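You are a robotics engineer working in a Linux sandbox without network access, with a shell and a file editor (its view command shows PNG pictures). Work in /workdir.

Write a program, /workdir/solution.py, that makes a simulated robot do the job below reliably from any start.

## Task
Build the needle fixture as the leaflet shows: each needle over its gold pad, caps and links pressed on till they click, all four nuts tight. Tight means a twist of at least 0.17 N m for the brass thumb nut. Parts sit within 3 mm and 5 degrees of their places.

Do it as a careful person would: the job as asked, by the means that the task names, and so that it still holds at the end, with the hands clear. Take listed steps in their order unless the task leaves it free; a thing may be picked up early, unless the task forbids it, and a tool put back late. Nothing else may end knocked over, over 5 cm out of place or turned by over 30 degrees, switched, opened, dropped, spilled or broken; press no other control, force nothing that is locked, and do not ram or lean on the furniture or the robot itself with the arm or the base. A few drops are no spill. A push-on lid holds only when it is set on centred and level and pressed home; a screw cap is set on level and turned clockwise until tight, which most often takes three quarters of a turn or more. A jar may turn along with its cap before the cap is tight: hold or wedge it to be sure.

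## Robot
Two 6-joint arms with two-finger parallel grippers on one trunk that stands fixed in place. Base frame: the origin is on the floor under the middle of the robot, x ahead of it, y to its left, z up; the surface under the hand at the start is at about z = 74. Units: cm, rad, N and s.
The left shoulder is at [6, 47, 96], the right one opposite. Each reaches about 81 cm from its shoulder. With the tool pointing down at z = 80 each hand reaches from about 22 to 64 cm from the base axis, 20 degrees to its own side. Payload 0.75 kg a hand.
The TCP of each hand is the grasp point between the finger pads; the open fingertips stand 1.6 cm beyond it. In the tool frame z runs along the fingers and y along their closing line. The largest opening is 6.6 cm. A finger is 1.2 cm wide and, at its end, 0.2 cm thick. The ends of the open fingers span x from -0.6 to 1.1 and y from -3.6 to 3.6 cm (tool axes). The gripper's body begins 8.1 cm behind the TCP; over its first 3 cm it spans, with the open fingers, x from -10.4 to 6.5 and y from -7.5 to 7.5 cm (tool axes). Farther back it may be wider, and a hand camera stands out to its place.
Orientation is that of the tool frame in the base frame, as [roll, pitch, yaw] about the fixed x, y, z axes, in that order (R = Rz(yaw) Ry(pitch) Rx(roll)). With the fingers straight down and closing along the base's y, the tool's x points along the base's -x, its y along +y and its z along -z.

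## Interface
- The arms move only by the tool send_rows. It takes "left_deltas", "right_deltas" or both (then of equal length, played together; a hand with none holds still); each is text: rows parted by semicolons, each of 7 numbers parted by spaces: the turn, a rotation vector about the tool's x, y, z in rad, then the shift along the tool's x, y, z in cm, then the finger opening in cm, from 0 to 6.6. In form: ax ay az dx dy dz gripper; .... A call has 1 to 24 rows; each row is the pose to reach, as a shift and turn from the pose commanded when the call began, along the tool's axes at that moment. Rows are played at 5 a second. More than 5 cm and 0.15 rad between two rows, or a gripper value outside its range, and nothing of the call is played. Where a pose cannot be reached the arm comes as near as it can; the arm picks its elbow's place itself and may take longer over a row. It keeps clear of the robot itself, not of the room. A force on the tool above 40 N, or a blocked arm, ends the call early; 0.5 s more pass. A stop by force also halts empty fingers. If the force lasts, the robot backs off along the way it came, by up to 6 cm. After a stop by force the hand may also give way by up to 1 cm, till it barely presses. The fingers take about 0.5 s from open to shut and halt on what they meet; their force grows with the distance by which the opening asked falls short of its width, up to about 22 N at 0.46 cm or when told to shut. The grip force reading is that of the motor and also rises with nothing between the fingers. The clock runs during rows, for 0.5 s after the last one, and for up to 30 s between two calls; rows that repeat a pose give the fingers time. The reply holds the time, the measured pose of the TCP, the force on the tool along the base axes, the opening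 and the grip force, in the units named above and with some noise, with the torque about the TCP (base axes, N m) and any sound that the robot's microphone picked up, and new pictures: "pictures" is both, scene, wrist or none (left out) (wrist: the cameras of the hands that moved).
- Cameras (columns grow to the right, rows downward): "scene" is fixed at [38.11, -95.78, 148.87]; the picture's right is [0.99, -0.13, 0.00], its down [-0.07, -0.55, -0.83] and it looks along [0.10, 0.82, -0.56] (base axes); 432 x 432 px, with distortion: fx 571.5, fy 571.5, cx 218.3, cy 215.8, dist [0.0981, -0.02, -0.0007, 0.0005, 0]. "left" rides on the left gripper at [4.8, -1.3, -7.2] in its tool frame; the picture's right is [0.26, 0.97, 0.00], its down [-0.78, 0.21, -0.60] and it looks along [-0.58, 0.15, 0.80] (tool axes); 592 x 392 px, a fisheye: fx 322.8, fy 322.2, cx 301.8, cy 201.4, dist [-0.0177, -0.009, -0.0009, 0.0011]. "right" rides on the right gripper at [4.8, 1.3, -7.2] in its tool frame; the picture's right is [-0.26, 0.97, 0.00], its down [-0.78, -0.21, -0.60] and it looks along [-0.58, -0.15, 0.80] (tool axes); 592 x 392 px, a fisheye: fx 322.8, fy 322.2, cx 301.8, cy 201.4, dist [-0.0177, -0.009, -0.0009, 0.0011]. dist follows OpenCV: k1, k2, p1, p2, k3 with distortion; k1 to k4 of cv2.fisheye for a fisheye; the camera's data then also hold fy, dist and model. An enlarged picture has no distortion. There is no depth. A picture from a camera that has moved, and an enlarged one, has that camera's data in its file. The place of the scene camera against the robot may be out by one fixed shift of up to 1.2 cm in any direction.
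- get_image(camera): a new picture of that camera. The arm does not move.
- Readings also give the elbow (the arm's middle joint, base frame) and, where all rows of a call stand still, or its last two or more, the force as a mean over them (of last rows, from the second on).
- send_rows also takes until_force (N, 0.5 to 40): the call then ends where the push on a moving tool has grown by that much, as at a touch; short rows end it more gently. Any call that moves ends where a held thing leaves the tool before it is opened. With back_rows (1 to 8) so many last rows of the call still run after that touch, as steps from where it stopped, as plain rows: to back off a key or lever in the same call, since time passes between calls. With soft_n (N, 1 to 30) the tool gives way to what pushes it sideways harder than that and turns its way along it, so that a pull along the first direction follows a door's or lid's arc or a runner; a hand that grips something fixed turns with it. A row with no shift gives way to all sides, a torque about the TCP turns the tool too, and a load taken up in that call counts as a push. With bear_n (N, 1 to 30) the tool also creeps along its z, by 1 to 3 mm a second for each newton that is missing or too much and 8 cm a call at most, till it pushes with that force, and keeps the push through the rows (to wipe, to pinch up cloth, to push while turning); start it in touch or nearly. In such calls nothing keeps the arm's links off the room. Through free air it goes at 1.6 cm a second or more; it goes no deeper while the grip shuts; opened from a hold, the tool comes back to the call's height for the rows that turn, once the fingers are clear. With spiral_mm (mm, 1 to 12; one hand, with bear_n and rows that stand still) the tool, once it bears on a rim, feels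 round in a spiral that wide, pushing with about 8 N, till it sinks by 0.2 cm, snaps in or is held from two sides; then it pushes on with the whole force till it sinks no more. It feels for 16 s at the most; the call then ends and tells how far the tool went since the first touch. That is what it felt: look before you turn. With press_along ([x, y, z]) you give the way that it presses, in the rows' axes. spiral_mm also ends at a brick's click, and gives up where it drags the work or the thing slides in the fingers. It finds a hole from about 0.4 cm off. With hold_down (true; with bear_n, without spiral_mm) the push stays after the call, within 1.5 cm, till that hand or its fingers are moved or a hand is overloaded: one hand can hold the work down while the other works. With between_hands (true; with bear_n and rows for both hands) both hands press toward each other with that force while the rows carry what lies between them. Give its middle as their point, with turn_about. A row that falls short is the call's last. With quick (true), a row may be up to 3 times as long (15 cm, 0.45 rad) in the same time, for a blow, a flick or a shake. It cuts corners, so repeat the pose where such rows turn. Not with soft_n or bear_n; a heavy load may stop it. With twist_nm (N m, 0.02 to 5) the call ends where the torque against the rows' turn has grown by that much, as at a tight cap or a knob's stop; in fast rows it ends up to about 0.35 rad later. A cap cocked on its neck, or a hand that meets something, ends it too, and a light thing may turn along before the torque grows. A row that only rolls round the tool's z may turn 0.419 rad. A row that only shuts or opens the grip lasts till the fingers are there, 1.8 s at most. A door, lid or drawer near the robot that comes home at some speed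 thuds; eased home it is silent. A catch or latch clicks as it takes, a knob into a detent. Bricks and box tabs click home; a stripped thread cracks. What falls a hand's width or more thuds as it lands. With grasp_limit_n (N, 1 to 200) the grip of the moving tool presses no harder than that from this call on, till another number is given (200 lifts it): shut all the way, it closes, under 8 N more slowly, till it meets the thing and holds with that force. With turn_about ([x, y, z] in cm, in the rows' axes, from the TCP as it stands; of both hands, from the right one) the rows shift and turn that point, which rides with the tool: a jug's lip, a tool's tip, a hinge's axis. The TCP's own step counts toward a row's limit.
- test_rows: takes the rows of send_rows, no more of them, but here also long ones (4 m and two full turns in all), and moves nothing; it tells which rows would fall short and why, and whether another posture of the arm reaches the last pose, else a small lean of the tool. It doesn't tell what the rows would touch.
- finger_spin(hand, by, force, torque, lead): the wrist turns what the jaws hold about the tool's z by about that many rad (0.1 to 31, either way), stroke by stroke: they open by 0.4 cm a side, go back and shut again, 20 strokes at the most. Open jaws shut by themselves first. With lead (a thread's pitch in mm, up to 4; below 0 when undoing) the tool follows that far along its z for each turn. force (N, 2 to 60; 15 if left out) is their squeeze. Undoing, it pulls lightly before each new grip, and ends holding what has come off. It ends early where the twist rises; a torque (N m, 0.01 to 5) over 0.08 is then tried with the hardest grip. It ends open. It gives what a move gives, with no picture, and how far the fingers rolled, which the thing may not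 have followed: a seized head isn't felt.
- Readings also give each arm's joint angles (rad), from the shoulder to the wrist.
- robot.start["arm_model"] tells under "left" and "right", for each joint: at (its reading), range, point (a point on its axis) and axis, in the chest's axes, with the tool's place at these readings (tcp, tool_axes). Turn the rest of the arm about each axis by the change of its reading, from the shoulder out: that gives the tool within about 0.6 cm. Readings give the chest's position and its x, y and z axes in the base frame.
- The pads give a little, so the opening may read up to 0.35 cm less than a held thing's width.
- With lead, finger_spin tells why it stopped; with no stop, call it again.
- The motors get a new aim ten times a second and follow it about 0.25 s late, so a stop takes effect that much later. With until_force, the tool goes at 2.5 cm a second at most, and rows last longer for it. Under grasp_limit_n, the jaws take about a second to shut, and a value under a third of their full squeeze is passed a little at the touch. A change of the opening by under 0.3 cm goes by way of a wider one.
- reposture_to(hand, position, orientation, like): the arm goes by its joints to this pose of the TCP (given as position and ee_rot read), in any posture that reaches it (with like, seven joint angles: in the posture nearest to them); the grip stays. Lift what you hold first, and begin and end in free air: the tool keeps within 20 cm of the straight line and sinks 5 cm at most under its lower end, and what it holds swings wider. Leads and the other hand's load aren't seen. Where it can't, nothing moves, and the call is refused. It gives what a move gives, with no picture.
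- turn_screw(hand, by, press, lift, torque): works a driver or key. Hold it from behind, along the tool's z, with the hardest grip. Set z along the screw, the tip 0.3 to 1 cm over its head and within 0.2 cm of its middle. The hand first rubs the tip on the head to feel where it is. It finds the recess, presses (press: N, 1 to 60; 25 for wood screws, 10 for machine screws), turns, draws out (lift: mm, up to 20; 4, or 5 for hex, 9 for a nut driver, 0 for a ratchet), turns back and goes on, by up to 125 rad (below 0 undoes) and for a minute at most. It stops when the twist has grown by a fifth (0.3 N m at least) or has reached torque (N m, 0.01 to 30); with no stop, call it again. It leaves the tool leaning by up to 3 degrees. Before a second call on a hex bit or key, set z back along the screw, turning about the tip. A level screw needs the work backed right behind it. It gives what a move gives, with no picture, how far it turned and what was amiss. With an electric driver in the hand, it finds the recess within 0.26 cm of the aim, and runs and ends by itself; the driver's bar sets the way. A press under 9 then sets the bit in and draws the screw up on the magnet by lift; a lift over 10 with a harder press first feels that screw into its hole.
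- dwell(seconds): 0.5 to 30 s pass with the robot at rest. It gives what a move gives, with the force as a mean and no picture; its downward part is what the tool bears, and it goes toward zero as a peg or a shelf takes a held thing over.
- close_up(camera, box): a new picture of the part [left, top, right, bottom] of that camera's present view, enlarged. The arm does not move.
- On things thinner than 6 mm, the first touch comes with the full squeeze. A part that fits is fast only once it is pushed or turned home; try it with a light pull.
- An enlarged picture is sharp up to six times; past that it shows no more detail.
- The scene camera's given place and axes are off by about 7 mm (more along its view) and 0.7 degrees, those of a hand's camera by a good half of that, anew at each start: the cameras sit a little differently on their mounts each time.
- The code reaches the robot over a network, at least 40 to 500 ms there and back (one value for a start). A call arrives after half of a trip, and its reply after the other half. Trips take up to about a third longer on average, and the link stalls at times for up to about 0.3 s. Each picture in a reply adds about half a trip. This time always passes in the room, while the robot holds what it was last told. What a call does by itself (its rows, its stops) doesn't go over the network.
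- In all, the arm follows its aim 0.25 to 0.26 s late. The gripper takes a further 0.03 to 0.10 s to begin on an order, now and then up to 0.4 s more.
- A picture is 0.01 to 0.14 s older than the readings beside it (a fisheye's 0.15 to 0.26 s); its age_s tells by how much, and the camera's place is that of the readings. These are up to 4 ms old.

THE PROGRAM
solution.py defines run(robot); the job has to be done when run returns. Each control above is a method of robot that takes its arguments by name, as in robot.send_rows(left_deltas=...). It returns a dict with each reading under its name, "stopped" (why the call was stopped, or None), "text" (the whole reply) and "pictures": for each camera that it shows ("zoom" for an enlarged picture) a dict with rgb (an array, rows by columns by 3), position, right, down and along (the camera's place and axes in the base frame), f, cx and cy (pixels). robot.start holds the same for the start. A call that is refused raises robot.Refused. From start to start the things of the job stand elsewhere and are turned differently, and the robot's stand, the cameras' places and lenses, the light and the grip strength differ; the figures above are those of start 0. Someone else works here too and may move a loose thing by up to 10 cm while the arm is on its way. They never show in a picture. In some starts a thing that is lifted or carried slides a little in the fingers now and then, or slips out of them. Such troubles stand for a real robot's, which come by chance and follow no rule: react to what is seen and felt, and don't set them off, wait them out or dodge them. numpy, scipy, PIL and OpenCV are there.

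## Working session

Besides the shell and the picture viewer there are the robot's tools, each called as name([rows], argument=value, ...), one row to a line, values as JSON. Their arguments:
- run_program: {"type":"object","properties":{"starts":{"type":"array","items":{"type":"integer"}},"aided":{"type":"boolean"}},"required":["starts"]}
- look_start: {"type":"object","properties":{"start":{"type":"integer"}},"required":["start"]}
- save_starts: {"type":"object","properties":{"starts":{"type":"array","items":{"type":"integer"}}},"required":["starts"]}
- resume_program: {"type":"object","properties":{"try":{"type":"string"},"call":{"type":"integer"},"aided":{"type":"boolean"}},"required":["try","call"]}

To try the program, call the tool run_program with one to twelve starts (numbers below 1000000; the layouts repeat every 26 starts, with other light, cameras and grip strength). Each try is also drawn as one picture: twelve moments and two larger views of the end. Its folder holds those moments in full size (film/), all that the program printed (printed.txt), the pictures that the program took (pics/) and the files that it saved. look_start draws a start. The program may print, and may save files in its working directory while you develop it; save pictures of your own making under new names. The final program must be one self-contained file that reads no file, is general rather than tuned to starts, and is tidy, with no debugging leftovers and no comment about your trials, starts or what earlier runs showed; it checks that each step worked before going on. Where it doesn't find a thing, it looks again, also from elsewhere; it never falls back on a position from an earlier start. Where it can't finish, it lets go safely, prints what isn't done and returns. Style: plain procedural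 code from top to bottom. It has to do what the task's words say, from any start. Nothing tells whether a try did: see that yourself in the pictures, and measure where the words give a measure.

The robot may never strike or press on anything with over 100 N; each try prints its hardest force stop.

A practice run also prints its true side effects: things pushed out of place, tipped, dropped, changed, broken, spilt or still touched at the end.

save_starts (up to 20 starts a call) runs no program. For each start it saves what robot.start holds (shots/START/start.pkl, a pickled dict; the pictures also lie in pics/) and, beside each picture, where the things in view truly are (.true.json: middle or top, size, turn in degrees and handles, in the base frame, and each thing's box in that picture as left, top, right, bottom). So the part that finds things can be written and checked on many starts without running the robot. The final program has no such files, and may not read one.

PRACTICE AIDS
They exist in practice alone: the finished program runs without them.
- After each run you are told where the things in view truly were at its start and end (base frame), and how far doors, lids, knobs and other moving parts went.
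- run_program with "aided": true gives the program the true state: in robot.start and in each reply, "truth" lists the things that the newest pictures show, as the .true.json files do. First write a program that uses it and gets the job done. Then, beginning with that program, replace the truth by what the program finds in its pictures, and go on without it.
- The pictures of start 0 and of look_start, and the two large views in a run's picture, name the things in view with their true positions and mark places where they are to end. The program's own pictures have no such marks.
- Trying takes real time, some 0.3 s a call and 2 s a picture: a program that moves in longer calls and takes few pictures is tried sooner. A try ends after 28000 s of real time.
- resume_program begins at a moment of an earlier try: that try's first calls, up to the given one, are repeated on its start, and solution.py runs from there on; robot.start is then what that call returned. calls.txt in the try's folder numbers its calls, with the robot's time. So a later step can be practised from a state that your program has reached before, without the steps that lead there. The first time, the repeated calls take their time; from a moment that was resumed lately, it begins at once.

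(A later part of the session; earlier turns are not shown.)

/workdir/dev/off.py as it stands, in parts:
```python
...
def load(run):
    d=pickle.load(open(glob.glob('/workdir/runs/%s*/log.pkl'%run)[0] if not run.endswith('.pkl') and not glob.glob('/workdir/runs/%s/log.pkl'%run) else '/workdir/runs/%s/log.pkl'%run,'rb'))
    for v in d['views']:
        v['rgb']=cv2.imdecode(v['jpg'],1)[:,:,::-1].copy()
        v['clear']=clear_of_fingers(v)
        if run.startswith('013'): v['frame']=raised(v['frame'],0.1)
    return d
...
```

```bash
cd /workdir; cat src/30_camera.py src/40_calibrate.py
```

```text
# ---------------------------------------------------------------- pictures

def project(view, points):
    """Pixels of points given in the frame in which view["frame"] is the camera."""
    T = view["frame"]
    X = (np.atleast_2d(points) - T[:3, 3]) @ T[:3, :3]
    if view.get("model") == "fisheye":
        radius = np.hypot(X[:, 0], X[:, 1]) + 1e-9
        angle = np.arctan2(radius, X[:, 2])
        bent = np.polyval(np.r_[view["dist"][::-1], 1], np.minimum(angle, 1.3) ** 2) * angle
        plane = X[:, :2] * (bent / radius)[:, None]
    else:
        plane = X[:, :2] / np.maximum(X[:, 2:], 1e-3)
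    return plane * [view["f"], view.get("fy", view["f"])] + [view["cx"], view["cy"]]


def seen_from(view, T):
    return dict(view, frame=T)


def inside(view, pixels, border=4):
    height, width = view["rgb"].shape[:2]
    return (pixels.min(axis=-1) > border) & (pixels[..., 0] < width - border) & (pixels[..., 1] < height - border)


def sample(image, pixels):
    pixels = np.clip(pixels, -1e4, 1e4).astype(np.float32)
    return cv2.remap(image, pixels[..., 0], pixels[..., 1], cv2.INTER_LINEAR, borderMode=cv2.BORDER_REPLICATE)


def look(robot, arm, points=None, least=50):
    """A picture from the hand's camera, enlarged to hold the given points."""
    if points is None:
        picture = robot.get_image(camera=arm["side"])["pictures"][arm["side"]]
    else:
        pixels = project(dict(arm["lens"], frame=true_camera(arm, arm["q"])), points)
        size = np.array(arm["size"])
        pixels = np.clip(pixels, 0, size)
        half = np.clip(np.ptp(pixels, axis=0).max() / 2, least, size.min() / 2 - 1)
        middle = np.clip((pixels.min(axis=0) + pixels.max(axis=0)) / 2, half, size - half)
        box = np.r_[middle - half, middle + half].round().astype(int).tolist()
        picture = robot.close_up(camera=arm["side"], box=box)["pictures"]["zoom"]
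    read = picture_frame(picture)
    if len(arm["mounts"]) < 8:
        arm["mounts"].append(inv(forward(arm, arm["q"])[0]) @ read)
        arm["mount"] = frame(np.median([T[:3, 3] for T in arm["mounts"]], axis=0),
                             squared_up(sum(T[:3, :3] for T in arm["mounts"])))
    arm["q"] = read_joints(arm, read @ inv(arm["mount"]), arm["q"])
    return new_view(picture, arm, true_camera(arm, arm["q"]))


def new_view(picture, arm, camera):
    view = {key: picture[key] for key in ("rgb", "f", "fy", "cx", "cy", "dist", "model") if key in picture}
    view.update(read=picture_frame(picture), q=arm["q"], frame=camera, tip=arm["tip"], width=arm["width"])
    view["clear"] = clear_of_fingers(view)
    return view


def finger_points(points, side, width):
    return np.array(points) * [1, side, 1] + [0, side * width / 2, 0]


def clear_of_fingers(view):
    """For each pixel, the angle to the nearest finger or border of the picture."""
    mask = np.zeros(view["rgb"].shape[:2], np.uint8)
    own = seen_from(view, inv(view["tip"]))
    for side in (-1, 1):
        for hull in FINGER_HULLS:
            corners = finger_points(hull, side, view["width"])
            cloud = corners[:, None] + np.linspace(0, 1, 6)[:, None, None, None] * (corners - corners[:, None])
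            pixels = np.clip(project(own, cloud.reshape(-1, 3)), -4000, 4000)
            cv2.fillConvexPoly(mask, cv2.convexHull(pixels.astype(np.int32)), 1)
    mask[[0, -1]] = mask[:, [0, -1]] = 1
    return cv2.distanceTransform(1 - mask, cv2.DIST_L2, 3) / view["f"]


def shown(view, pixels, margin=0.012):
    return sample(view["clear"], pixels if pixels.ndim == 3 else pixels[None]).reshape(pixels.shape[:-1]) > margin


def softened(view, blur):
    return cv2.GaussianBlur(view["rgb"].astype(np.float32), (0, 0), blur)


def cut_out(view, centre, radius, scale):
    """The view turned to centre and cut to radius around it, at scale pixels a cm."""
    eye = view["frame"][:3, 3]
    distance = np.linalg.norm(centre - eye)
    along = (centre - eye) / distance
    down = np.cross(along, view["frame"][:3, 0])
    down /= np.linalg.norm(down)
    half = int(radius * scale)
    cut = {"frame": frame(eye, np.c_[np.cross(down, along), down, along]), "f": scale * distance, "cx": half, "cy": half}
    v, u = np.mgrid[-half:half + 1, -half:half + 1] / scale
    pixels = project(view, apply(cut["frame"], np.c_[u.ravel(), v.ravel(), np.full(u.size, distance)]))
    pixels = pixels.reshape(u.shape + (2,))
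    shrink = np.linalg.norm(pixels[half, half + 1] - pixels[half, half])
    cut["rgb"] = sample(softened(view, 0.3 + 0.4 * shrink), pixels)
    cut["clear"] = sample(view["clear"], pixels)
    cut["clear"][[0, -1]] = cut["clear"][:, [0, -1]] = 0
    cut["smooth"] = softened(cut, 0.7)
    return cut


def from_above(view, low, high, z, scale):
    """The picture laid on the level plane at z; rows run along x and columns along y."""
    x, y = np.meshgrid(np.arange(low[0], high[0], 1 / scale), np.arange(low[1], high[1], 1 / scale), indexing="ij")
    pixels = project(view, np.c_[x.ravel(), y.ravel(), np.full(x.size, z)]).reshape(x.shape + (2,))
    return sample(view["rgb"], pixels), pixels


def line(a, b, spacing=0.15, trim=0.06):
    """Points along an edge, each with its direction."""
    a, b = np.array(a, float), np.array(b, float)
    length = np.linalg.norm(b - a)
    t = np.linspace(trim / length, 1 - trim / length, max(2, int(length / spacing)))[:, None]
    return np.c_[a + (b - a) * t, np.tile((b - a) / length, (len(t), 1))]


def find_edges(view, edges, reach):
    """For each model point, the best edge in the picture within reach pixels across it."""
    pixels = project(view, edges[:, :3])
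    along = project(view, edges[:, :3] + 0.01 * edges[:, 3:]) - pixels
    along /= np.linalg.norm(along, axis=1, keepdims=True) + 1e-12
    across = np.c_[-along[:, 1], along[:, 0]]
    offsets = np.arange(-reach - 2, reach + 2.1, 0.5)
    spots = pixels[:, None] + offsets[:, None] * across[:, None]
    profile = sum(sample(view["smooth"], spots + k * along[:, None]) for k in (-1.5, 0, 1.5)) / 3
    slope = np.linalg.norm(profile[:, 4:] - profile[:, :-4], axis=2) / np.sqrt(40 + profile[:, 2:-2].mean(axis=2))
    offsets, middle = offsets[3:-3], slope[:, 1:-1]
    peak = (middle >= slope[:, 2:]) & (middle > slope[:, :-2])
    best = (np.sqrt(middle) * peak * np.exp(-0.5 * (offsets / reach) ** 2)).argmax(axis=1)
    rows = np.arange(len(best))
    before, top, after = slope[rows, best], slope[rows, best + 1], slope[rows, best + 2]
    offset = offsets[best] + 0.25 * (after - before) / (2 * top - before - after + 1e-6) * peak[rows, best]
    found = peak[rows, best] & (top > EDGE_SLOPE) & inside(view, pixels)
    return pixels + offset[:, None] * across, across, found


# ---------------------------------------------------------------- the base as a measure

def find_dots(view, scale=30):
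    """Bright dots on the blue plate, for a view whose frame is given in the base's axes."""
    low, high = -PLATE_HALF - 1.5, PLATE_HALF + 1.5
    image, pixels = from_above(view, low, high, 0, scale)
    light = image[..., 0] * np.float32(0.6) + image[..., 1] * np.float32(0.4)
    blob = cv2.GaussianBlur(light, (0, 0), 1.5) - cv2.GaussianBlur(light, (0, 0), 3.5)
    light = cv2.GaussianBlur(light, (0, 0), 1.2)
    ring = cv2.circle(np.zeros((13, 13), np.uint8), (6, 6), 6, 1, 1)
    ground = cv2.medianBlur(image, 15).astype(int)
    dot = ((blob == cv2.dilate(blob, np.ones((5, 5)))) & (blob > 2) & (light - cv2.dilate(light, ring) > 6)
           & (ground[..., 2] > ground[..., 0] + 15) & inside(view, pixels))
    i, j = np.nonzero(dot[1:-1, 1:-1])
    i, j = i + 1, j + 1
    di = (blob[i + 1, j] - blob[i - 1, j]) / (4 * blob[i, j] - 2 * blob[i + 1, j] - 2 * blob[i - 1, j] + 1e-6)
    dj = (blob[i, j + 1] - blob[i, j - 1]) / (4 * blob[i, j] - 2 * blob[i, j + 1] - 2 * blob[i, j - 1] + 1e-6)
    points = np.c_[low[0] + (i + di) / scale, low[1] + (j + dj) / scale, np.zeros(len(i))]
    return points, project(view, points)


def match_dots(points, slack, turns, scales):
    """The pairs of seen and printed dots that most agree on one shift."""
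    best = (np.zeros(0, int), np.zeros(0, int))
    middle = points.mean(axis=0)
    for turn in turns:
        for scale in scales:
            shifts = (DOTS[None] - (scale * (points - middle) @ rot_z(turn).T + middle)[:, None])[..., :2]
            i, j = np.nonzero(np.abs(shifts).max(axis=2) < slack)
            if len(i) <= len(best[0]):
                continue
            tree = cKDTree(shifts[i, j])
            agree = tree.query_ball_point(tree.data[tree.query_ball_point(tree.data, 0.13, return_length=True).argmax()], 0.16)
            if len(agree) > len(best[0]):
                best = (i[agree], j[agree])
    return best


def sight_plate(view, plate, rough=False):
    """The camera's frame in the base's axes, measured from the dots, with its information; or None."""
    prior = T = inv(plate) @ view["frame"]
    spread = np.repeat([2.0, 0.08] if rough else [0.5, 0.01], 3)
    points, pixels = find_dots(seen_from(view, T))
    if len(points) < 6:
        return None
    if rough:
        i, j = match_dots(points, 3.0, np.radians(np.arange(-9, 9.1, 1.5)), (0.92, 0.96, 1.0, 1.04, 1.08))
    else:
        i, j = match_dots(points, 0.7, np.radians([0, -1, 1]), (1.0,))
    for tolerance in (0.3, 0.2, 0.12, 0.08) if rough else (0.15, 0.08):
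        if len(i) < 6:
            return None

        def miss(x):
            moved = T @ step_frame(x)
            error = project(seen_from(view, moved), DOTS[j]) - pixels[i]
            return error.ravel() / 0.3, frame_step(inv(prior) @ moved) / spread

        x, information = solve(miss, np.zeros(6), 30 * tolerance, rounds=5)
        T = T @ step_frame(x)
        points, pixels = find_dots(seen_from(view, T)) if rough else (points, pixels)
        if not len(points):
            return None
        gaps = np.linalg.norm(project(seen_from(view, T), DOTS)[None] - pixels[:, None], axis=2)
        size = view["f"] / np.linalg.norm(points - T[:3, 3], axis=1)
        i = np.nonzero(gaps.min(axis=1) < tolerance * size)[0]
        j = gaps.argmin(axis=1)[i]
    if len(i) < (18 if rough else 7):
        return None
    return {"frame": T, "information": information, "count": len(i), "read": view["read"], "q": view["q"]}


def refit(bench, arm, move_plate):
    """Fits the arm's errors, and the base's place if asked, to all the arm's sights of the base."""
    plate = bench["plate"]
    sights = arm["sights"][:12] + arm["sights"][12:][-12:]
    joints = [read_joints(arm, s["read"] @ inv(arm["mount"]), s["q"]) for s in sights]
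    weights = [np.linalg.cholesky(inv(inv(s["information"]) + np.diag(ARM_NOISE ** 2))).T for s in sights]
    count = len(ERROR_SPREAD)

    def placed(x):
        return plate @ flat_frame(x[count], x[count + 1], 0, x[count + 2])

    def miss(x):
        parts = []
        for sight, q, weight in zip(sights, joints, weights):
            where = placed(x) if sight["plate"] is plate else sight["plate"]
            parts.append(weight @ frame_step(inv(where @ sight["frame"]) @ true_camera(arm, q, x[:count])))
        return np.concatenate(parts), np.r_[x[:count] / ERROR_SPREAD, x[count:] / (3.0 if move_plate else 1e-4)]

    x, _ = solve(miss, np.r_[arm["errors"], 0, 0, 0], 8.0, rounds=4 if len(sights) < 5 else 2)
    arm["errors"] = x[:count]
    plate[:] = placed(x)


def find_plate(views):
    """The base's rough frame: the place and turn at which a plate covers the most blue."""
    low, high, scale = np.array([20, -50]), np.array([85, 50]), 2
    blue = 0
    for view in views:
        image, pixels = from_above(view, low, high, PLATE_TOP, scale)
        r, g, b = image.astype(int).transpose(2, 0, 1)
        blue = blue + shown(view, pixels) * np.where((b > 1.6 * r + 10) & (b > 1.15 * g), 1.0, -0.4)
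    blue = np.clip(blue, -0.4, 1).astype(np.float32)
    best = (0.3, None)
    for yaw in np.radians(np.arange(-88, 90, 4)):
        x, y = np.mgrid[-30:31, -30:31] / scale
        local = np.abs(np.stack([x, y], axis=2) @ rot_z(yaw)[:2, :2])
        within = (local < PLATE_HALF).all(axis=2)
        rim = (local < PLATE_HALF + 1.5).all(axis=2) & ~within
        score = cv2.filter2D(blue, -1, ((within * 1.0 - rim) / within.sum()).astype(np.float32))
        if score.max() > best[0]:
            i, j = np.unravel_index(score.argmax(), score.shape)
            best = (score.max(), flat_frame(low[0] + i / scale, low[1] + j / scale, PLATE_TOP, yaw))
    return best[1]


def plate_corners(plate, extra=0.0, z=0.0):
    x, y = PLATE_HALF + extra
    return apply(plate, [[x, y, z], [-x, y, z], [-x, -y, z], [x, -y, z]])


# ---------------------------------------------------------------- the fingers as a measure

def measure_fingers(arm, view):
    """Finds the fingertips' frame against the camera from the outline of the open fingers."""
    view = dict(view, smooth=softened(view, 0.8))
    edges = []
    for side in (-1, 1):
        near, far, outer, back, front = finger_points(FINGER_OUTLINE, side, view["width"])
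        edges += [line(near, far, 0.06), line(outer, (outer + back) / 2, 0.08), line(far, front, 0.12)]
    edges = np.concatenate(edges)
    nominal = inv(frame(TIP_IN_TOOL)) @ arm["mount"]
    dark = cv2.GaussianBlur(np.log(view["smooth"].mean(axis=2) + 10), (0, 0), 3.0)
    centres = np.array([finger_points([[0, 0.3, -1.0]], np.sign(e[1]), view["width"])[0] for e in edges])

    def contrast(shift):
        own = seen_from(view, shifted(nominal, shift))
        pixels = project(own, edges[:, :3])
        along = project(own, edges[:, :3] + 0.01 * edges[:, 3:]) - pixels
        across = along[:, ::-1] * [-1, 1] / np.linalg.norm(along, axis=1, keepdims=True)
        across *= np.sign(((pixels - project(own, centres)) * across).sum(axis=1))[:, None]
        sides = sample(dark, np.array([pixels + 5 * across, pixels - 5 * across]))
        return np.clip(sides[0] - sides[1], -0.7, 0.7).mean()

    grid = np.mgrid[-1.2:1.3:0.2, -1.0:1.1:0.2, -1.5:1.6:0.25].reshape(3, -1).T
    T = shifted(nominal, max(grid, key=contrast))
    for reach in (14, 8, 4, 2):
        pixels, across, found = find_edges(seen_from(view, T), edges, reach)

        def miss(x):
            moved = step_frame(x) @ T
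            error = ((project(seen_from(view, moved), edges[found, :3]) - pixels[found]) * across[found]).sum(axis=1)
            off = np.r_[moved[:3, 3] - nominal[:3, 3], rot_vector(moved[:3, :3] @ nominal[:3, :3].T)]
            return error, off / np.repeat([0.6, 0.005], 3)

        x, _ = solve(miss, np.zeros(6), reach / 4)
        share = (np.abs(miss(x)[0]) < 1.0).sum() / len(edges)
        T = step_frame(x) @ T
    if share > 0.6:
        arm["tip"] = inv(T)
    return share > 0.6
```

```bash
cd /workdir; cat src/45_start.py src/50_shapes.py src/55_map.py
```

```text
# ---------------------------------------------------------------- getting about

def heading_to(arm, point):
    offset = np.asarray(point)[:2] - arm["points"][1, :2]
    return np.arctan2(offset[1], offset[0])


def reach_to(arm, point):
    return np.linalg.norm(np.asarray(point)[:2] - arm["points"][1, :2])


def reachable(arm, tip, least=0.0):
    q = joints_for(arm, tip)
    return q if margin_of(arm, q) > least else None


def viewpoint(arm, target, distance, ahead, lean=0.0, turn=0.0, roll=0.0):
    """The fingertips' frame from which the camera sees target so far off, at an angle ahead of the fingers."""
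    hand = hand_frame((0, 0, 0), heading_to(arm, target) + turn, lean) @ frame(R=rot([roll, 0, 0]))
    camera = inv(arm["tip"])[:3, 3]
    way = np.array([-np.sin(ahead), -camera[1] / 10, np.cos(ahead)])
    return shifted(hand, target - hand[:3, :3] @ (camera + distance * way))


def travel(robot, arm, q, stride=4.0):
    """Goes to the joint angles q without sinking below the lower end of the way."""
    ends = [true_tip(arm), true_tip(arm, q)]
    path = [q]
    if np.linalg.norm(ends[0][:3, 3] - ends[1][:3, 3]) > 8:
        middle = (arm["q"] + q) / 2
        tip = true_tip(arm, middle)
        short = (ends[0][2, 3] + ends[1][2, 3]) / 2 - tip[2, 3]
        lifted = joints_for(arm, raised(tip, short), middle) if short > 0.3 else None
        path = [lifted, q] if margin_of(arm, lifted) > 0 else path
    return follow(robot, arm, path, stride)


def home_joints(arm):
    place = np.array([28, 38 * arm["sign"], 98])
    return joints_for(arm, hand_frame(place, heading_to(arm, place)))


def view_from(robot, arm, target, distance, ahead, lean=0.0, turn=0.0, roll=0.0, floor=TABLE + 11):
    """Takes the camera to a viewpoint, leaning further if it is out of reach."""
    for more in np.radians([0, 8, 16, 24, 32, 40]):
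        tip = viewpoint(arm, target, distance, ahead, lean + more, turn, roll)
        q = reachable(arm, tip, 0.02) if tip[2, 3] >= floor else None
        if q is not None:
            travel(robot, arm, q)
            return True
    return False


# ---------------------------------------------------------------- finding the base, and each arm's errors

def start_view(robot, arm):
    picture = robot.start["pictures"][arm["side"]]
    return new_view(picture, arm, picture_frame(picture))


def add_sight(bench, arm, view, rough=False):
    sight = sight_plate(view, bench["plate"], rough)
    if sight is not None:
        arm["sights"].append(dict(sight, plate=bench["plate"]))
    return sight


def locate_base(robot, bench, arm, guess):
    """Finds the base near guess by its colour and then by its dots."""
    for distance, lean, turn in ((36, 0.0, 0.0), (32, 0.3, -0.4), (40, 0.2, 0.4)):
        if not view_from(robot, arm, guess, distance, 0.55, lean, turn):
            continue
        plate = find_plate([look(robot, arm)])
        if plate is None:
            continue
        guess = plate[:3, 3]
        view = look(robot, arm, plate_corners(plate))
        for turn in np.radians([0, 15, -15, 180, 90, -90]):
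            sight = sight_plate(view, plate @ frame(R=rot_z(turn)), rough=True)
            if sight is not None:
                seen = view["frame"] @ inv(sight["frame"])
                bench["plate"] = flat_frame(seen[0, 3], seen[1, 3], PLATE_TOP, yaw_of(seen))
                arm["sights"].append(dict(sight, plate=bench["plate"]))
                refit(bench, arm, True)
                return True
    return False


def calibrate(robot, bench, arm, move_plate):
    """Looks at the base from several sides and fits the arm's errors to what is seen."""
    good = 0
    for pose in CALIBRATION_VIEWS:
        if good >= 7 or not view_from(robot, arm, bench["plate"][:3, 3], *pose):
            continue
        view = look(robot, arm, plate_corners(bench["plate"], -1.0))
        if add_sight(bench, arm, view, rough=len(arm["sights"]) < 3) or add_sight(bench, arm, view, rough=True):
            good += 1
            refit(bench, arm, move_plate)
    return good >= 4


def look_down(robot, arm, target, turn=0.0):
    """A wide picture of the table round target, or None if the arm can't get over it."""
    if not view_from(robot, arm, np.r_[target[:2], TABLE], 34, 0.33, 0.0, turn):
        return None
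    camera = inv(arm["tip"])[:3, 3]
    return look(robot, arm, apply(true_tip(arm), [camera + [-0.4, -0.13, 1]]), least=140)


# ---------------------------------------------------------------- shapes

def circle(x, y, z, radius):
    angle = np.linspace(0, 2 * np.pi, int(np.clip(radius * 40, 4, 48)), endpoint=False)
    return np.c_[x + radius * np.cos(angle), y + radius * np.sin(angle), z + 0 * angle,
                 -np.sin(angle), np.cos(angle), 0 * angle]


def rectangle(x, y, z, half_x, half_y):
    corners = [(x + i * half_x, y + j * half_y, z) for i, j in ((1, 1), (-1, 1), (-1, -1), (1, -1), (1, 1))]
    return np.concatenate([line(a, b, 0.25, 0.1) for a, b in zip(corners, corners[1:])])


@cache
def outline(mark):
    return circle(*mark) if len(mark) == 4 else rectangle(*mark)


def solid_edges(solid, eye):
    x, y, bottom, top, *size = solid
    if len(size) == 1:
        toward = np.arctan2(eye[1] - y, eye[0] - x)
        spread = np.arccos(min(1.0, size[0] / (np.hypot(eye[0] - x, eye[1] - y) + 1e-9)))
        posts = [(x + size[0] * np.cos(a), y + size[0] * np.sin(a)) for a in (toward + spread, toward - spread)]
    else:
        posts = [(x + i * size[0], y + j * size[1]) for i in (-1, 1) for j in (-1, 1)]
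    side_on = np.hypot(eye[0] - x, eye[1] - y) / np.linalg.norm(eye - [x, y, top])
    edges = [line((*post, bottom), (*post, top), 0.15 / side_on, 0.1) for post in posts if (top - bottom) * side_on > 0.3]
    return np.concatenate(edges + [outline((x, y, z, *size)) for z in (top, bottom)])


def hidden(points, eye, solids, grow=-0.02):
    """Which points lie behind or in one of the solids, seen from eye."""
    way = eye - points
    way[np.abs(way) < 1e-9] = 1e-9
    out = np.zeros(len(points), bool)
    for x, y, bottom, top, *size in solids:
        at = points - [x, y, (bottom + top) / 2]
        half = np.array([size[0], size[-1], (top - bottom) / 2]) + grow
        ends = np.array([(-half - at) / way, (half - at) / way])
        enter, leave = ends.min(axis=0).max(axis=1), ends.max(axis=0).min(axis=1)
        if len(size) == 1:
            a, b = (way[:, :2] ** 2).sum(axis=1), (way[:, :2] * at[:, :2]).sum(axis=1)
            root = np.sqrt(np.maximum(b * b - a * ((at[:, :2] ** 2).sum(axis=1) - half[0] ** 2), 0))
            enter, leave = np.maximum(enter, (-b - root) / a), np.minimum(leave, (-b + root) / a)
        out |= np.maximum(enter, 0) < leave
    return out


def edges_from(shape, pose, eye):
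    """Points with directions on those edges of a shape at pose that can be seen from eye."""
    eye = apply(inv(pose), eye)
    edges = np.concatenate([solid_edges(solid, eye) for solid in shape["solids"]]
                           + [outline(mark) for mark in shape["marks"]])
    edges = edges[~hidden(edges[:, :3], eye, shape["solids"])]
    return np.c_[apply(pose, edges[:, :3]), edges[:, 3:] @ pose[:3, :3].T]


@cache
def filling(solid, share, spacing):
    """Points that fill the inner share of a solid."""
    x, y, bottom, top, *size = solid
    half = np.array([size[0], size[-1], (top - bottom) / 2]) * share
    points = np.stack(np.meshgrid(*[np.linspace(-h, h, int(2 * h / spacing) + 2) for h in half]), axis=3).reshape(-1, 3)
    if len(size) == 1:
        points[:, :2] *= np.minimum(1, half[0] / (np.linalg.norm(points[:, :2], axis=1, keepdims=True) + 1e-9))
    return points + [x, y, (bottom + top) / 2]


def body_of(shape, spacing=0.4):
    return np.concatenate([filling(solid, 1.0, spacing) for solid in shape["solids"]])


def core_of(shape):
    """Points that show in the shape's own colour from any side."""
    bulky = [solid for solid in shape["solids"] if solid[-1] > 0.25]
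    return np.concatenate([filling(solid, 0.7, 1.0) for solid in bulky])


def middle_of(shape):
    body = body_of(shape)
    return (body.min(axis=0) + body.max(axis=0)) / 2


def radius_of(shape):
    return np.linalg.norm(body_of(shape) - middle_of(shape), axis=1).max()


def resting(shape, rest):
    """The shape's pose as it lies on the table, its middle over the origin."""
    T = frame(R=rot([0, rest[1], 0]) @ rot([rest[0], 0, 0]))
    middle = apply(T, middle_of(shape))
    return shifted(T, [-middle[0], -middle[1], TABLE - apply(T, body_of(shape))[:, 2].min()])


# ---------------------------------------------------------------- a shape's place in pictures

def likeness(image, colour):
    """From 1 where the picture has that colour to 0 where it clearly has not."""
    red, green, blue = np.log(image.astype(np.float32) + 10).transpose(2, 0, 1)
    values = (red - green, blue - green, np.maximum(np.maximum(red, green), blue))
    off = sum(np.abs(np.clip(value, low, high) - value) for value, (low, high) in zip(values, COLOURS[colour]))
    return np.clip(1 - off / 0.12, 0, 1)


def edge_field(image):
    """Each pixel's edge as a vector at twice its angle, of a length that saturates at 1."""
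    level = np.sqrt(cv2.GaussianBlur(image.astype(np.float32), (0, 0), 0.6) + 20)
    du, dv = cv2.Sobel(level, -1, 1, 0), cv2.Sobel(level, -1, 0, 1)
    field = np.dstack([(du * du - dv * dv).sum(axis=2), 2 * (du * dv).sum(axis=2)])
    strength = np.linalg.norm(field, axis=2, keepdims=True)
    return field / (strength + (1.0 + 2.0 * np.sqrt(np.percentile(strength, 30))) ** 2)


def doubled(directions):
    """What edge_field shows along lines that run in these directions."""
    angle = 2 * np.arctan2(directions[:, 1], directions[:, 0])
    return -np.c_[np.cos(angle), np.sin(angle)]


def evidence(view, colour):
    """Edges and colour in one picture, blank where fingers are."""
    layers = np.dstack([edge_field(view["rgb"]), likeness(view["rgb"], colour) - 0.5])
    return (layers * (view["clear"] > 0.008)[..., None]).astype(np.float32)


def spot(view, shape, rest, centre, radius, most=4):
    """Likely poses of a shape that rests so, within radius of centre, each with a score."""
    pose = resting(shape, rest)
    edges = edges_from(shape, pose, np.array([0.01, 0.01, 1000.0]))
    scale = np.clip(30 / radius_of(shape), 5, 8)
    half = int(radius_of(shape) * scale) + 2
    low = np.asarray(centre)[:2] - radius - half / scale
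    _, pixels = from_above(view, low, low + 2 * (radius + half / scale), np.median(edges[:, 2]), scale)
    shrink = np.median(np.linalg.norm(np.diff(pixels[::8], axis=1), axis=2))
    flat = {"rgb": sample(softened(view, 0.4 * shrink), pixels), "clear": sample(view["clear"], pixels)}
    layers = cv2.GaussianBlur(evidence(flat, shape["colour"]), (0, 0), 0.7)
    rows, columns = np.nonzero(layers[half:-half, half:-half, 2] > 0.2)
    if len(rows) < 12:
        return []
    first = np.maximum([rows.min() - half, columns.min() - half], 0)
    layers = layers[first[0]:rows.max() + 3 * half, first[1]:columns.max() + 3 * half]
    size = [fft.next_fast_len(n, real=True) for n in layers.shape[:2]]
    spectrum = fft.rfft2(layers.transpose(2, 0, 1), size)
    period = shape["period"] if rest[0] % np.pi == 0 and rest[1] % np.pi == 0 else 2 * np.pi
    score = np.zeros(np.subtract(layers.shape[:2], 2 * half), np.float32)
    turn = score.copy()
    core = apply(pose, core_of(shape))
    for yaw in np.linspace(0, period, int(period * half / 2.5) + 1, endpoint=False):
        R, kernel = rot_z(yaw), np.zeros((2 * half + 1, 2 * half + 1, 3), np.float32)
        expected = np.c_[doubled((edges[:, 3:] @ R.T)[:, 1::-1]), np.zeros(len(edges))]
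        for points, values in ((edges[:, :3], expected), (core, np.array([0, 0, 0.4]))):
            i, j = half - np.round((points @ R.T)[:, :2] * scale).astype(int).T
            np.add.at(kernel, (i, j), values / len(points))
        match = fft.irfft2((spectrum * fft.rfft2(kernel.transpose(2, 0, 1), size)).sum(axis=0), size)
        match = match[2 * half:len(layers), 2 * half:layers.shape[1]]
        turn[match > score] = yaw
        score = np.maximum(score, match)
    peaks = np.argwhere((score == cv2.dilate(score, np.ones((11, 11)))) & (score > 0.35))
    found = [(score[i, j], flat_frame(*(low + (first + [i, j] + half) / scale), 0, turn[i, j]) @ pose) for i, j in peaks]
    return sorted(found, key=lambda item: -item[0])[:most]


def pixel_motion(view, points, centre):
    """Pixels of points, and how they move with a shift and a turn about centre."""
    pixels = project(view, points)
    by_shift = np.stack([project(view, points + 1e-3 * e) - pixels for e in np.eye(3)], axis=2) / 1e-3
    return pixels, np.concatenate([by_shift, np.cross((points - centre)[:, None], by_shift)], axis=2)


def nudged(pose, centre, step):
    R = rot(step[3:])
    return frame(centre + R @ (pose[:3, 3] - centre) + step[:3], R @ pose[:3, :3])


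def agreement(cut, layers, shape, pose, steps):
    """How well edges and colour agree with the shape at each of some steps away from pose."""
    centre = apply(pose, middle_of(shape))
    edges = edges_from(shape, pose, cut["frame"][:3, 3])
    pixels, motion = pixel_motion(cut, np.r_[edges[:, :3], apply(pose, core_of(shape))], centre)
    count = len(edges)
    expected = doubled((motion[:count, :, :3] @ edges[:, 3:, None])[..., 0])
    seen = sample(layers, pixels + (steps @ motion.reshape(-1, 6).T).reshape(len(steps), -1, 2))
    clear = shown(cut, pixels, 0.008)
    return ((seen[:, :count, :2] * expected).sum(axis=(1, 2)) / max(clear[:count].sum(), 0.4 * count),
            seen[:, count:, 2].sum(axis=1) / max(clear[count:].sum(), 0.4 * (len(pixels) - count)) + 0.5)


def hunt(cuts, shape, pose, spread, blurs=(3.0, 3.0, 2.0, 1.2, 1.2, 0.6), count=250):
    """A random search that closes in on the pose that agrees best; spread may be a matrix."""
    root = np.diag(spread) if np.ndim(spread) == 1 else spread
    for blur in blurs:
        steps = RANDOM.normal(size=(count, len(root))) @ root
        steps[0] = 0
        score = 0
        for cut in cuts:
            if blur not in cut:
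                cut[blur] = cv2.GaussianBlur(cut["layers"], (0, 0), blur)
            edges, colour = agreement(cut, cut[blur], shape, pose, steps)
            score = score + edges + 0.25 * colour
        best = steps[np.argsort(-score)[:count // 14]]
        step = best[:count // 40].mean(axis=0)
        pose = nudged(pose, apply(pose, middle_of(shape)), step)
        root = np.linalg.qr(np.r_[(best - step) / np.sqrt(len(best)), 0.3 * root], mode="r")
    return pose


def fit(cuts, shape, pose, prior, spread, reaches=(5, 3, 2, 2)):
    """Lays the shape's edges on those of the pictures, within spread of the pose prior."""
    middle = middle_of(shape)
    for reach in reaches:
        centre = apply(pose, middle)
        off = np.r_[centre - apply(prior, middle), rot_vector(pose[:3, :3] @ prior[:3, :3].T)]
        rows, gaps = [], []
        for cut in cuts:
            edges = edges_from(shape, pose, cut["frame"][:3, 3])
            found_at, across, found = find_edges(cut, edges, reach)
            pixels, motion = pixel_motion(cut, edges[:, :3], centre)
            found &= shown(cut, pixels, 0.008)
            rows.append((across[:, None] @ motion)[found, 0])
            gaps.append(((found_at - pixels) * across).sum(axis=1)[found])
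        rows, gaps, step = np.concatenate(rows), np.concatenate(gaps), np.zeros(6)
        for _ in range(4):
            weight = 0.5 / np.sqrt(1 + ((gaps - rows @ step) / (reach / 4)) ** 2)
            step = np.linalg.lstsq(np.r_[rows * weight[:, None], np.diag(1 / spread)],
                                   np.r_[gaps * weight, -off / spread], rcond=None)[0]
        pose = nudged(pose, centre, step)
    return pose


def cuts_around(views, shape, pose, extra, scale):
    cuts = [cut_out(view, apply(pose, middle_of(shape)), radius_of(shape) + extra, scale) for view in views]
    return [dict(cut, layers=evidence(cut, shape["colour"])) for cut in cuts]


def rate(cuts, shape, pose):
    """The share of the shape's edges, and of its colour, that the pictures show."""
    return np.mean([agreement(cut, cut["layers"], shape, pose, np.zeros((1, 6))) for cut in cuts], axis=0)[:, 0]


def make_out(views, kind, guesses, slack, depth=0.0, tilt=0.004):
    """The pose of a part that agrees best with the views, from some guesses, and its score."""
    shape = SHAPES[kind]
    scale = np.clip(75 / radius_of(shape), 14, 28)
    cuts = cuts_around(views, shape, guesses[0], 2.5 * slack + 0.8 * depth + 0.5, scale)
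    turn = 0.08 + 0.3 * tilt if shape["period"] or lean_of(guesses[0]) > 0.3 else 1e-3
    search = np.r_[np.diag([slack, slack, 0.05, tilt, tilt, turn]), [np.r_[depth * cuts[0]["frame"][:3, 2], 0, 0, 0]]]
    poses = [hunt(cuts, shape, guess, search) for guess in guesses]
    scores = [rate(cuts, shape, pose) @ [1, 0.4] for pose in poses]
    best = int(np.argmax(scores))
    cuts = cuts_around(views, shape, poses[best], 0.4, 1.6 * scale)
    pose = fit(cuts, shape, poses[best], guesses[best], np.array([3, 3, 0.1 + depth, tilt, tilt, 3 * turn]))
    return pose, rate(cuts, shape, pose)


# ---------------------------------------------------------------- a map of the table

def map_points(z, step=1):
    x, y = np.mgrid[0:MAP_SIZE[0]:step, 0:MAP_SIZE[1]:step] * CELL + MAP_LOW[:, None, None]
    return np.dstack([x, y, np.full(x.shape, z)])


def cells_of(points):
    cells = np.clip(np.round((points[..., :2] - MAP_LOW) / CELL).astype(int), 0, np.subtract(MAP_SIZE, 1))
    return cells[..., 0], cells[..., 1]


def widened(layer, distance):
    size = 2 * int(round(distance / CELL)) + 1
    return cv2.dilate(layer.astype(np.float32), cv2.getStructuringElement(cv2.MORPH_ELLIPSE, (size, size)))


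def table_colour(views, plate):
    """The table's colour for one camera, taken from round the base."""
    corners = plate_corners(plate, 3.0, TABLE - PLATE_TOP)
    ring = np.concatenate([line(a, b, 0.5)[:, :3] for a, b in zip(corners, np.roll(corners, 1, axis=0))])
    colours = []
    for view in views:
        pixels = project(view, ring)
        colours.append(sample(view["rgb"], pixels[None])[0][shown(view, pixels)])
    colours = np.log(np.concatenate(colours) + 10.0)
    grey = np.ptp(colours, axis=1) < 0.2
    colours = colours[grey] if grey.sum() > 20 else colours
    return np.median(colours[colours[:, 1] >= np.percentile(colours[:, 1], 40)], axis=0)


def bare_table(view, colour):
    """The pixels that show the table: wide, smooth stretches of its colour."""
    level = np.log(softened(view, 0.7 + view["f"] / 900) + 10) - colour
    slope = np.hypot(cv2.Sobel(level, -1, 1, 0), cv2.Sobel(level, -1, 0, 1)).max(axis=2) / 8 * view["f"] / 34
    bare = (np.ptp(level, axis=2) < 0.1) & (np.abs(level[..., 1] + 0.05) < 0.42) & (slope < 0.35) & (view["clear"] > 0.015)
    _, labels, stats, _ = cv2.connectedComponentsWithStats(bare.astype(np.uint8), connectivity=4)
    return (bare & (stats[labels, cv2.CC_STAT_AREA] > (0.2 * view["f"]) ** 2)).astype(np.uint8)


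def note_table(bench, view, colour):
    """Strikes from the map whatever the view looks through on its way to the bare table."""
    bare = bare_table(view, colour)
    points = map_points(TABLE)
    bench["free"] |= sample(bare, project(view, points.reshape(-1, 3)).reshape(MAP_SIZE + (2,))) > 0
    for level, z in zip(bench["solid"], LEVELS):
        points = map_points(TABLE + z, 2)[level]
        if len(points):
            pixels = np.clip(project(view, points), 0, np.subtract(bare.shape[::-1], 1)).astype(int)
            level[level] = bare[pixels[:, 1], pixels[:, 0]] == 0
```

```bash
cd /workdir; cat dev/hook.py dev/off.py dev/e11.py dev/t4.py dev/t5.py dev/t6.py; ls runs; head -c 600 src/05_dots.py
```

```text
import pickle, time
np.set_printoptions(precision=3, suppress=True, linewidth=160)
LOG = []
TAG = [""]
TRUTH = {}
class Spy:
    def __init__(self, robot):
        self._r = robot; self.start = robot.start; self.Refused = robot.Refused; self.last = None; self.calls = 0
    def __getattr__(self, name):
        f = getattr(self._r, name)
        def g(**k):
            r = f(**k); self.last = r; self.calls += 1
            return r
        return g
_look = look
def look(robot, arm, *a, **k):
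    view = _look(robot, arm, *a, **k)
    rec = {x: y for x, y in view.items() if x not in ("smooth", "rgb", "clear")}
    rec.update(jpg=cv2.imencode(".jpg", view["rgb"][:, :, ::-1], [cv2.IMWRITE_JPEG_QUALITY, 93])[1], side=arm["side"], tag=TAG[0], n=len(LOG))
    if isinstance(robot, Spy):
        rec.update(truth=robot.last.get("truth"), call=robot.calls)
    view["n"] = len(LOG)
    LOG.append(rec)
    return view
def dump(**k):
    pickle.dump(dict(views=LOG, **k), open("log.pkl", "wb"))
def bare(arm):
    return {k: v for k, v in arm.items() if k != "reply"}
import sys, pickle, time, glob, json
sys.path.insert(0,'/workdir/dev')
import os
os.environ["OPENBLAS_NUM_THREADS"]="1"
from sol import *
cv2.setNumThreads(1)
from vis import show, plot, scatter
np.set_printoptions(precision=3, suppress=True, linewidth=170)
def load(run):
    d=pickle.load(open(glob.glob('/workdir/runs/%s*/log.pkl'%run)[0] if not run.endswith('.pkl') and not glob.glob('/workdir/runs/%s/log.pkl'%run) else '/workdir/runs/%s/log.pkl'%run,'rb'))
    for v in d['views']:
        v['rgb']=cv2.imdecode(v['jpg'],1)[:,:,::-1].copy()
        v['clear']=clear_of_fingers(v)
        if run.startswith('013'): v['frame']=raised(v['frame'],0.1)
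    return d
def sm(v):
    if 'smooth' not in v: v['smooth']=cv2.GaussianBlur(v['rgb'].astype(np.float32),(0,0),0.8)
    return v
def dots_on(v,P,col=(255,0,255),im=None,r=1):
    im=v['rgb'].copy() if im is None else im
    for u in project(v,np.asarray(P)[:,:3]):
        if abs(u).max()<5000: cv2.circle(im,(int(u[0]*16),int(u[1]*16)),int(r*16),col,-1,cv2.LINE_AA,4)
    return im
def label(im,t):
    im=im.copy(); cv2.putText(im,str(t),(3,14),0,0.5,(0,0,0),3); cv2.putText(im,str(t),(3,14),0,0.5,(255,255,0),1); return im

def run(robot):
    robot = Spy(robot)
    cv2.setNumThreads(1)
    arms = {s: new_arm(robot, s) for s in ("left", "right")}
    bench = {}
    try:
        body(robot, arms, bench)
    finally:
        dump(arms={s: bare(a) for s, a in arms.items()}, bench=bench, truth=robot.start.get("truth"))

def body(robot, arms, bench):
    t0 = time.process_time()
    views = []
    for arm in arms.values():
        take_reply(arm, robot.start)
        measure_fingers(arm, start_view(robot, arm))
        views.append(start_view(robot, arm))
    plate = find_plate(views)
    for arm in arms.values():
        take_command(robot, arm, home_joints(arm))
    R, L = arms["right"], arms["left"]
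    TAG[0] = "base"
    locate_base(robot, bench, R, plate[:3, 3])
    calibrate(robot, bench, R, True)
    things = {}
    for t in robot.start["truth"]:
        things[(t["name"], round(t["centre"][0]), round(t["centre"][1]))] = t
    b = [t for t in things.values() if t["name"] == "fixture base"][0]
    G = bench["plate"] @ inv(flat_frame(b["centre"][0], b["centre"][1], 75.1, np.radians(b["yaw"] + 90)))
    bench["G"] = G
    P = bench["plate"][:3, 3]
    for arm in (R, L):
        if arm is L:
            TAG[0] = "base"
            calibrate(robot, bench, L, False)
        TAG[0] = "survey"
        for dx, dy in ((-20, 0), (-20, -14), (-20, -27), (-6, -27), (-6, -14), (8, -14), (8, -27)) if arm is R else ((8, 14), (8, 27), (-6, 27), (-6, 14), (-20, 14), (-20, 27)):
            target = np.array([P[0] + dx, P[1] + dy, TABLE])
            if look_down(robot, arm, target) is not None:
                LOG[-1]["target"] = target
                look(robot, arm)
        mine = [t for t in things.values() if "needle" in t["name"] and (t["centre"][1] > -3) == (arm is L)]
        for t in mine:
            TAG[0] = t["name"]
            c = apply(G, t["centre"]); r = 6
            for ahead, lean, turn, roll in ((0.3, 0.0, 0.0, 0.3), (0.3, 0.35, 0.0, -0.35)):
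                if view_from(robot, arm, c, 23, ahead, lean, turn, roll):
                    look(robot, arm, c + r * np.array([[1, 0, 0], [-1, 0, 0], [0, 1, 0], [0, -1, 0]]), least=40)
                    LOG[-1]["thing"] = t
        travel(robot, arm, home_joints(arm))
    print(len(LOG), "views", robot.calls, "calls", time.process_time() - t0)
from off import *
NAME={'board nest':'nest','red test board':'board','steel pillar':'pillar','white retaining cap':'cap','brass thumb nut':'nut'}
def kind_of(n): return NAME.get(n,n.replace('needle ','').replace('supply ',''))
def truths(d):
    th={}
    for t in (d['truth'] or [])+[t for v in d['views'] for t in v.get('truth') or []]:
        if t['name']!='fixture base': th[(t['name'],tuple(t['centre']))]=(kind_of(t['name']),apply(d['bench']['G'],t['centre']))
    return list(th.values())
if __name__=='__main__':
  for run in ('013_start0','013_start4','013_start9'):
    d=load(run); th=truths(d); t0=time.time()
    res={k:[] for k in SHAPES}
    for v in d['views']:
        if v['tag']!='survey' or v['rgb'].shape[0]!=592: continue
        from vis import rays
        r=rays(v,v['frame'][:3,:3],[296,296])[0]; c=v['frame'][:3,3]+r*(74-v['frame'][2,3])/r[2]
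        for k,sh in SHAPES.items():
            for s,T in spot(v,sh,sh['rests'][0],c,16,most=5):
                m=apply(T,middle_of(sh)); dist=min([np.linalg.norm((m-p)[:2]) for kk,p in th if kk==k] or [-1])
                res[k].append((s,dist,v['n'],m[:2]))
    print(run,time.time()-t0)
    for k in res:
        print('  %-11s'%k,'true',' '.join('%.2f'%s for s,dd,n,m in sorted(res[k],key=lambda a:-a[0]) if 0<=dd<2),' | false',' '.join('%.2f(%.0f,%.0f)'%(s,*m) for s,dd,n,m in [a for a in sorted(res[k],key=lambda a:-a[0]) if not 0<=a[1]<2][:5]))
from t4 import *
from vis import rays
from dims import crop
ims=[]
for run in ('013_start0','013_start4','013_start9'):
    d=load(run); th=truths(d); t0=time.time(); t1=0
    res={k:[] for k in SHAPES}
    for v in d['views']:
        if v['tag']!='survey' or v['rgb'].shape[0]!=592: continue
        r=rays(v,v['frame'][:3,:3],[296,296])[0]; c=v['frame'][:3,3]+r*(74-v['frame'][2,3])/r[2]
        for k,sh in SHAPES.items():
            for s,T in spot(v,sh,sh['rests'][0],c,16,most=5):
                if s<0.55: continue
                t=time.time()
                T,sc=make_out([v],k,[T],0.25,*((1.0,0.15) if 'arm' in k else ())); t1+=time.time()-t
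                m=apply(T,middle_of(sh)); dist=min([np.linalg.norm((m-p)[:2]) for kk,p in th if kk==k] or [-1])
                res[k].append((sc[0]+0.4*sc[1],dist,sc,m[:2],v,T))
    print(run,time.time()-t0,t1)
    for k in res:
        R=sorted(res[k],key=lambda a:-a[0])
        print('  %-11s'%k,'true',' '.join('%.2f/%.1f[%.1f]'%(*a[2],a[1]) for a in R if 0<=a[1]<1.5),' | false',' '.join('%.2f/%.1f(%.0f,%.0f)'%(*a[2],*a[3]) for a in [a for a in R if not 0<=a[1]<1.5][:4]))
        if 'arm' in k or 'link' in k:
            for a in R[:2 if 'black' in k else 1]: ims.append(label(crop(a[4],edges_from(SHAPES[k],a[5],a[4]['frame'][:3,3])[:,:3],240),k))
show(ims,8)
from off import *
ims=[]
for run in sys.argv[1:]:
    d=load(run); P=d['bench']['plate']
    col={s:table_colour([v for v in d['views'] if v['side']==s and v['tag']=='base'],P) for s in ('left','right')}; print(np.exp(col['left'])-10,np.exp(col['right'])-10)
    mos=np.zeros(MAP_SIZE+(3,),np.uint8); best=np.zeros(MAP_SIZE)
    for v in d['views']:
        if v['tag']=='survey':
            pts=map_points(74); px=project(v,pts.reshape(-1,3)).reshape(MAP_SIZE+(2,)); w=shown(v,px)/(1+np.linalg.norm(pts[...,:2]-v['frame'][:2,3]-[3,0],axis=2))
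            m=w>best; mos[m]=sample(v['rgb'],px)[m]; best[m]=w[m]
    row=[mos]
    for fish in (0,1):
        b={'free':np.zeros(MAP_SIZE,bool),'solid':np.ones((len(LEVELS),140,248),bool)}; t=time.time()
        for v in d['views']:
            if v['tag'] in('survey','base') and (fish or v['rgb'].shape[0]==592): note_table(b,v,col[v['side']])
        print(time.time()-t)
        h=(b['solid']*LEVELS[:,None,None]).max(0); h=cv2.resize(h,MAP_SIZE[::-1],interpolation=0)
        im=cv2.applyColorMap((h*18).astype(np.uint8),cv2.COLORMAP_JET)[:,:,::-1].copy(); im[b['free']]=255; row.append(im)
    ims+=[cv2.resize(i[::-1,::-1],None,fx=1.3,fy=1.3) for i in row]
show(ims,3)
002_start0
003_start0
004_start0
005_start0
006_start17
007_start17
008_start12
008_start17
009_start12
009_start17
009_start3
010_start0
010_start11
010_start3
011_start1
011_start2
011_start7
012_start0
012_start4
012_start9
013_start0
013_start4
013_start9
014_start13
014_start17
014_start2
014_start5
014_start7
014_start8
# Solder dots printed on the base, in hundredths of a cm from its middle.
DOTS = np.reshape([
    -689, 462, -615, -29, -600, -382, -572, 622, -565, 133, -556, 20, -545, -93, -532, 502, -515,
    -110, -512, 50, -482, -11, -473, -237, -472, -544, -466, 940, -465, -344, -435, 48, -422, -695,
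    -416, 62, -406, -455, -390, -572, -378, 778, -357, -866, -342, -4, -336, -800, -333, 382, -329,
    121, -328, -354, -326, -456, -319, -375, -304, -839, -304, -623, -298, 792, -295, -28, -255,
    703, -245, 26, -231, 538, -219, -186, -213, -940, -205, -396, -204, 410, -199, 435, -198, -252,
    -197, -
```

View /workdir/start0/pics/000_scene.png

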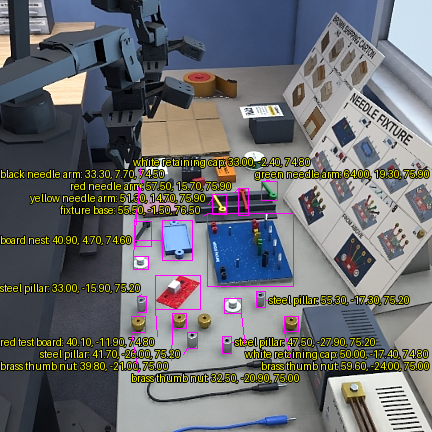

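```bash
cd /workdir; cat > dev/lay.py <<'EOF'
import json,glob,sys,numpy as np
def things(n):
    th={}
    for f in glob.glob('/workdir/shots/%d/pics/*.true.json'%n)+glob.glob('/workdir/shots/%d/*.true.json'%n):
        j=json.load(open(f))
        for t in (j if isinstance(j,list) else j.get('things',j)):
            th[(t['name'],tuple(t['centre']))]=t
    return list(th.values())
if __name__=='__main__':
    for n in range(20):
        th=things(n); b=[t for t in th if t['name']=='fixture base'][0]
        r=lambda t:np.hypot(t['centre'][0]-6,t['centre'][1]+47)
        print(n,b['centre'][:2],len(th),'right-reachable:',' '.join(t['name'].split()[-1][:4] for t in th if r(t)<56))
EOF
python3 dev/lay.py; python3 - <<'EOF'
import sys; sys.path.insert(0,'/workdir/dev')
from lay import *
for t in things(0)[:2]: print(t)
EOF
cat runs/014_start2/printed.txt | tail -5; cat dev/dims.py | head -20; sed -n 1,25p dev/vis.py
```

```text
0 [55.5, -1.5] 16 right-reachable: boar pill pill pill cap cap nut nut
1 [55.5, 8.5] 16 right-reachable: pill nut
2 [60.5, -6.5] 16 right-reachable: nest boar pill pill nut
3 [55.5, -6.5] 16 right-reachable: boar pill arm pill pill cap cap nut nut nut
4 [55.5, -1.5] 16 right-reachable: boar pill pill cap cap nut nut nut
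5 [55.5, -1.5] 16 right-reachable: boar pill pill pill cap cap nut
6 [55.5, 8.5] 16 right-reachable: pill pill pill cap nut nut
7 [55.5, -1.5] 16 right-reachable: boar pill pill pill cap nut
8 [55.5, -1.5] 16 right-reachable: boar pill pill cap nut nut
9 [55.5, 8.5] 16 right-reachable: pill cap nut nut
10 [55.5, -1.5] 16 right-reachable: boar pill pill pill pill cap nut nut
11 [55.5, 3.5] 16 right-reachable: boar pill pill cap nut nut
12 [55.5, -11.5] 16 right-reachable: nest boar pill pill arm pill cap cap nut nut nut
13 [55.5, 8.5] 16 right-reachable: boar cap nut nut
14 [55.5, -1.5] 16 right-reachable: boar pill pill nut nut nut
15 [55.5, -1.5] 16 right-reachable: boar pill pill cap nut nut
16 [55.5, -1.5] 16 right-reachable: boar pill pill pill cap cap
17 [50.5, -16.5] 16 right-reachable: base nest boar pill arm pill pill cap cap nut nut nut
18 [55.5, -1.5] 16 right-reachable: boar pill pill pill cap cap nut
19 [55.5, -1.5] 16 right-reachable: boar pill cap cap nut nut nut
{'name': 'fixture base', 'centre': [55.5, -1.5, 76.5], 'size': [20.0, 15.0, 5.1], 'yaw': -90.0, 'tilt': 0, 'foot_top_z': [74.0, 79.1], 'box': [47, 74, 197, 221]}
{'name': 'board nest', 'centre': [40.9, 4.7, 74.6], 'size': [13.1, 5.7, 1.2], 'yaw': -87.0, 'tilt': 0, 'foot_top_z': [74.0, 75.2], 'box': [107, 8, 233, 92]}
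50 views 90 calls 25.148140061
from off import *
from scipy.optimize import least_squares
D={}
def all_edges(shape,eye):
    return np.concatenate([solid_edges(s,eye) for s in shape['solids']]+[outline(m) for m in shape['marks']])
import sol
def fitdims(make,p0,items,reaches=(14,8,5,3,2),spread=(0.5,0.5,0.15,0.003,0.003,0.1),fixed=()):
    """items: list of (pose, [views]); each view has own small shift"""
    p=np.array(p0,float); X=[np.zeros(6) for _ in items]; S=[[np.zeros(3) for v in vs] for _,vs in items]
    # freeze counts
    def edges_of(p,eye,ref):
        a=all_edges(make(ref),eye); 
        out=a.copy()
        for k in range(len(p)):
            if abs(p[k]-ref[k])>0:
                for h in (1e-5,-1e-5):
                    q=ref.copy(); q[k]+=h; b=all_edges(make(q),eye)
                    if len(b)==len(a): out[:,:3]+=(b-a)[:,:3]/h*(p[k]-ref[k]); break
        return out
    for it,reach in enumerate(reaches):
import numpy as np, cv2, pickle
from scipy.spatial.transform import Rotation as Rot
from scipy.optimize import least_squares
from scipy.spatial import cKDTree
np.set_printoptions(precision=3, suppress=True, linewidth=170)
def cam_of(pic):
    C=np.array([pic["right"], pic["down"], pic["along"]], float).T
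    U,_,V=np.linalg.svd(C)
    return np.array(pic["position"], float), U@V
def proj(pic, c, C, P):
    X=(np.atleast_2d(P)-c)@C
    if pic.get("model")=="fisheye":
        r = np.hypot(X[:, 0], X[:, 1])+1e-9; th = np.arctan2(r, X[:, 2]); k = pic["dist"]
        d = th * (1 + k[0]*th**2 + k[1]*th**4 + k[2]*th**6 + k[3]*th**8) / r
        return np.c_[pic["cx"] + pic["f"]*X[:, 0]*d, pic["cy"] + pic["fy"]*X[:, 1]*d]
    x=X[:,:2]/X[:,2:]
    if pic.get("model")=="radial":
        k=pic["dist"]; r2=(x**2).sum(1,keepdims=True)
        x=x*(1+k[0]*r2+k[1]*r2**2)+np.c_[2*k[2]*x[:,0]*x[:,1]+k[3]*(r2[:,0]+2*x[:,0]**2),k[2]*(r2[:,0]+2*x[:,1]**2)+2*k[3]*x[:,0]*x[:,1]]
    return x*pic["f"]+[pic["cx"],pic["cy"]]
def rays(pic, C, uv):
    uv=np.atleast_2d(uv).astype(float)
    x=(uv-[pic["cx"],pic["cy"]])/[pic["f"],pic.get("fy",pic["f"])]
    if pic.get("model")=="fisheye":
        d=np.hypot(x[:,0],x[:,1])+1e-9; th=d.copy(); k=pic["dist"]
```

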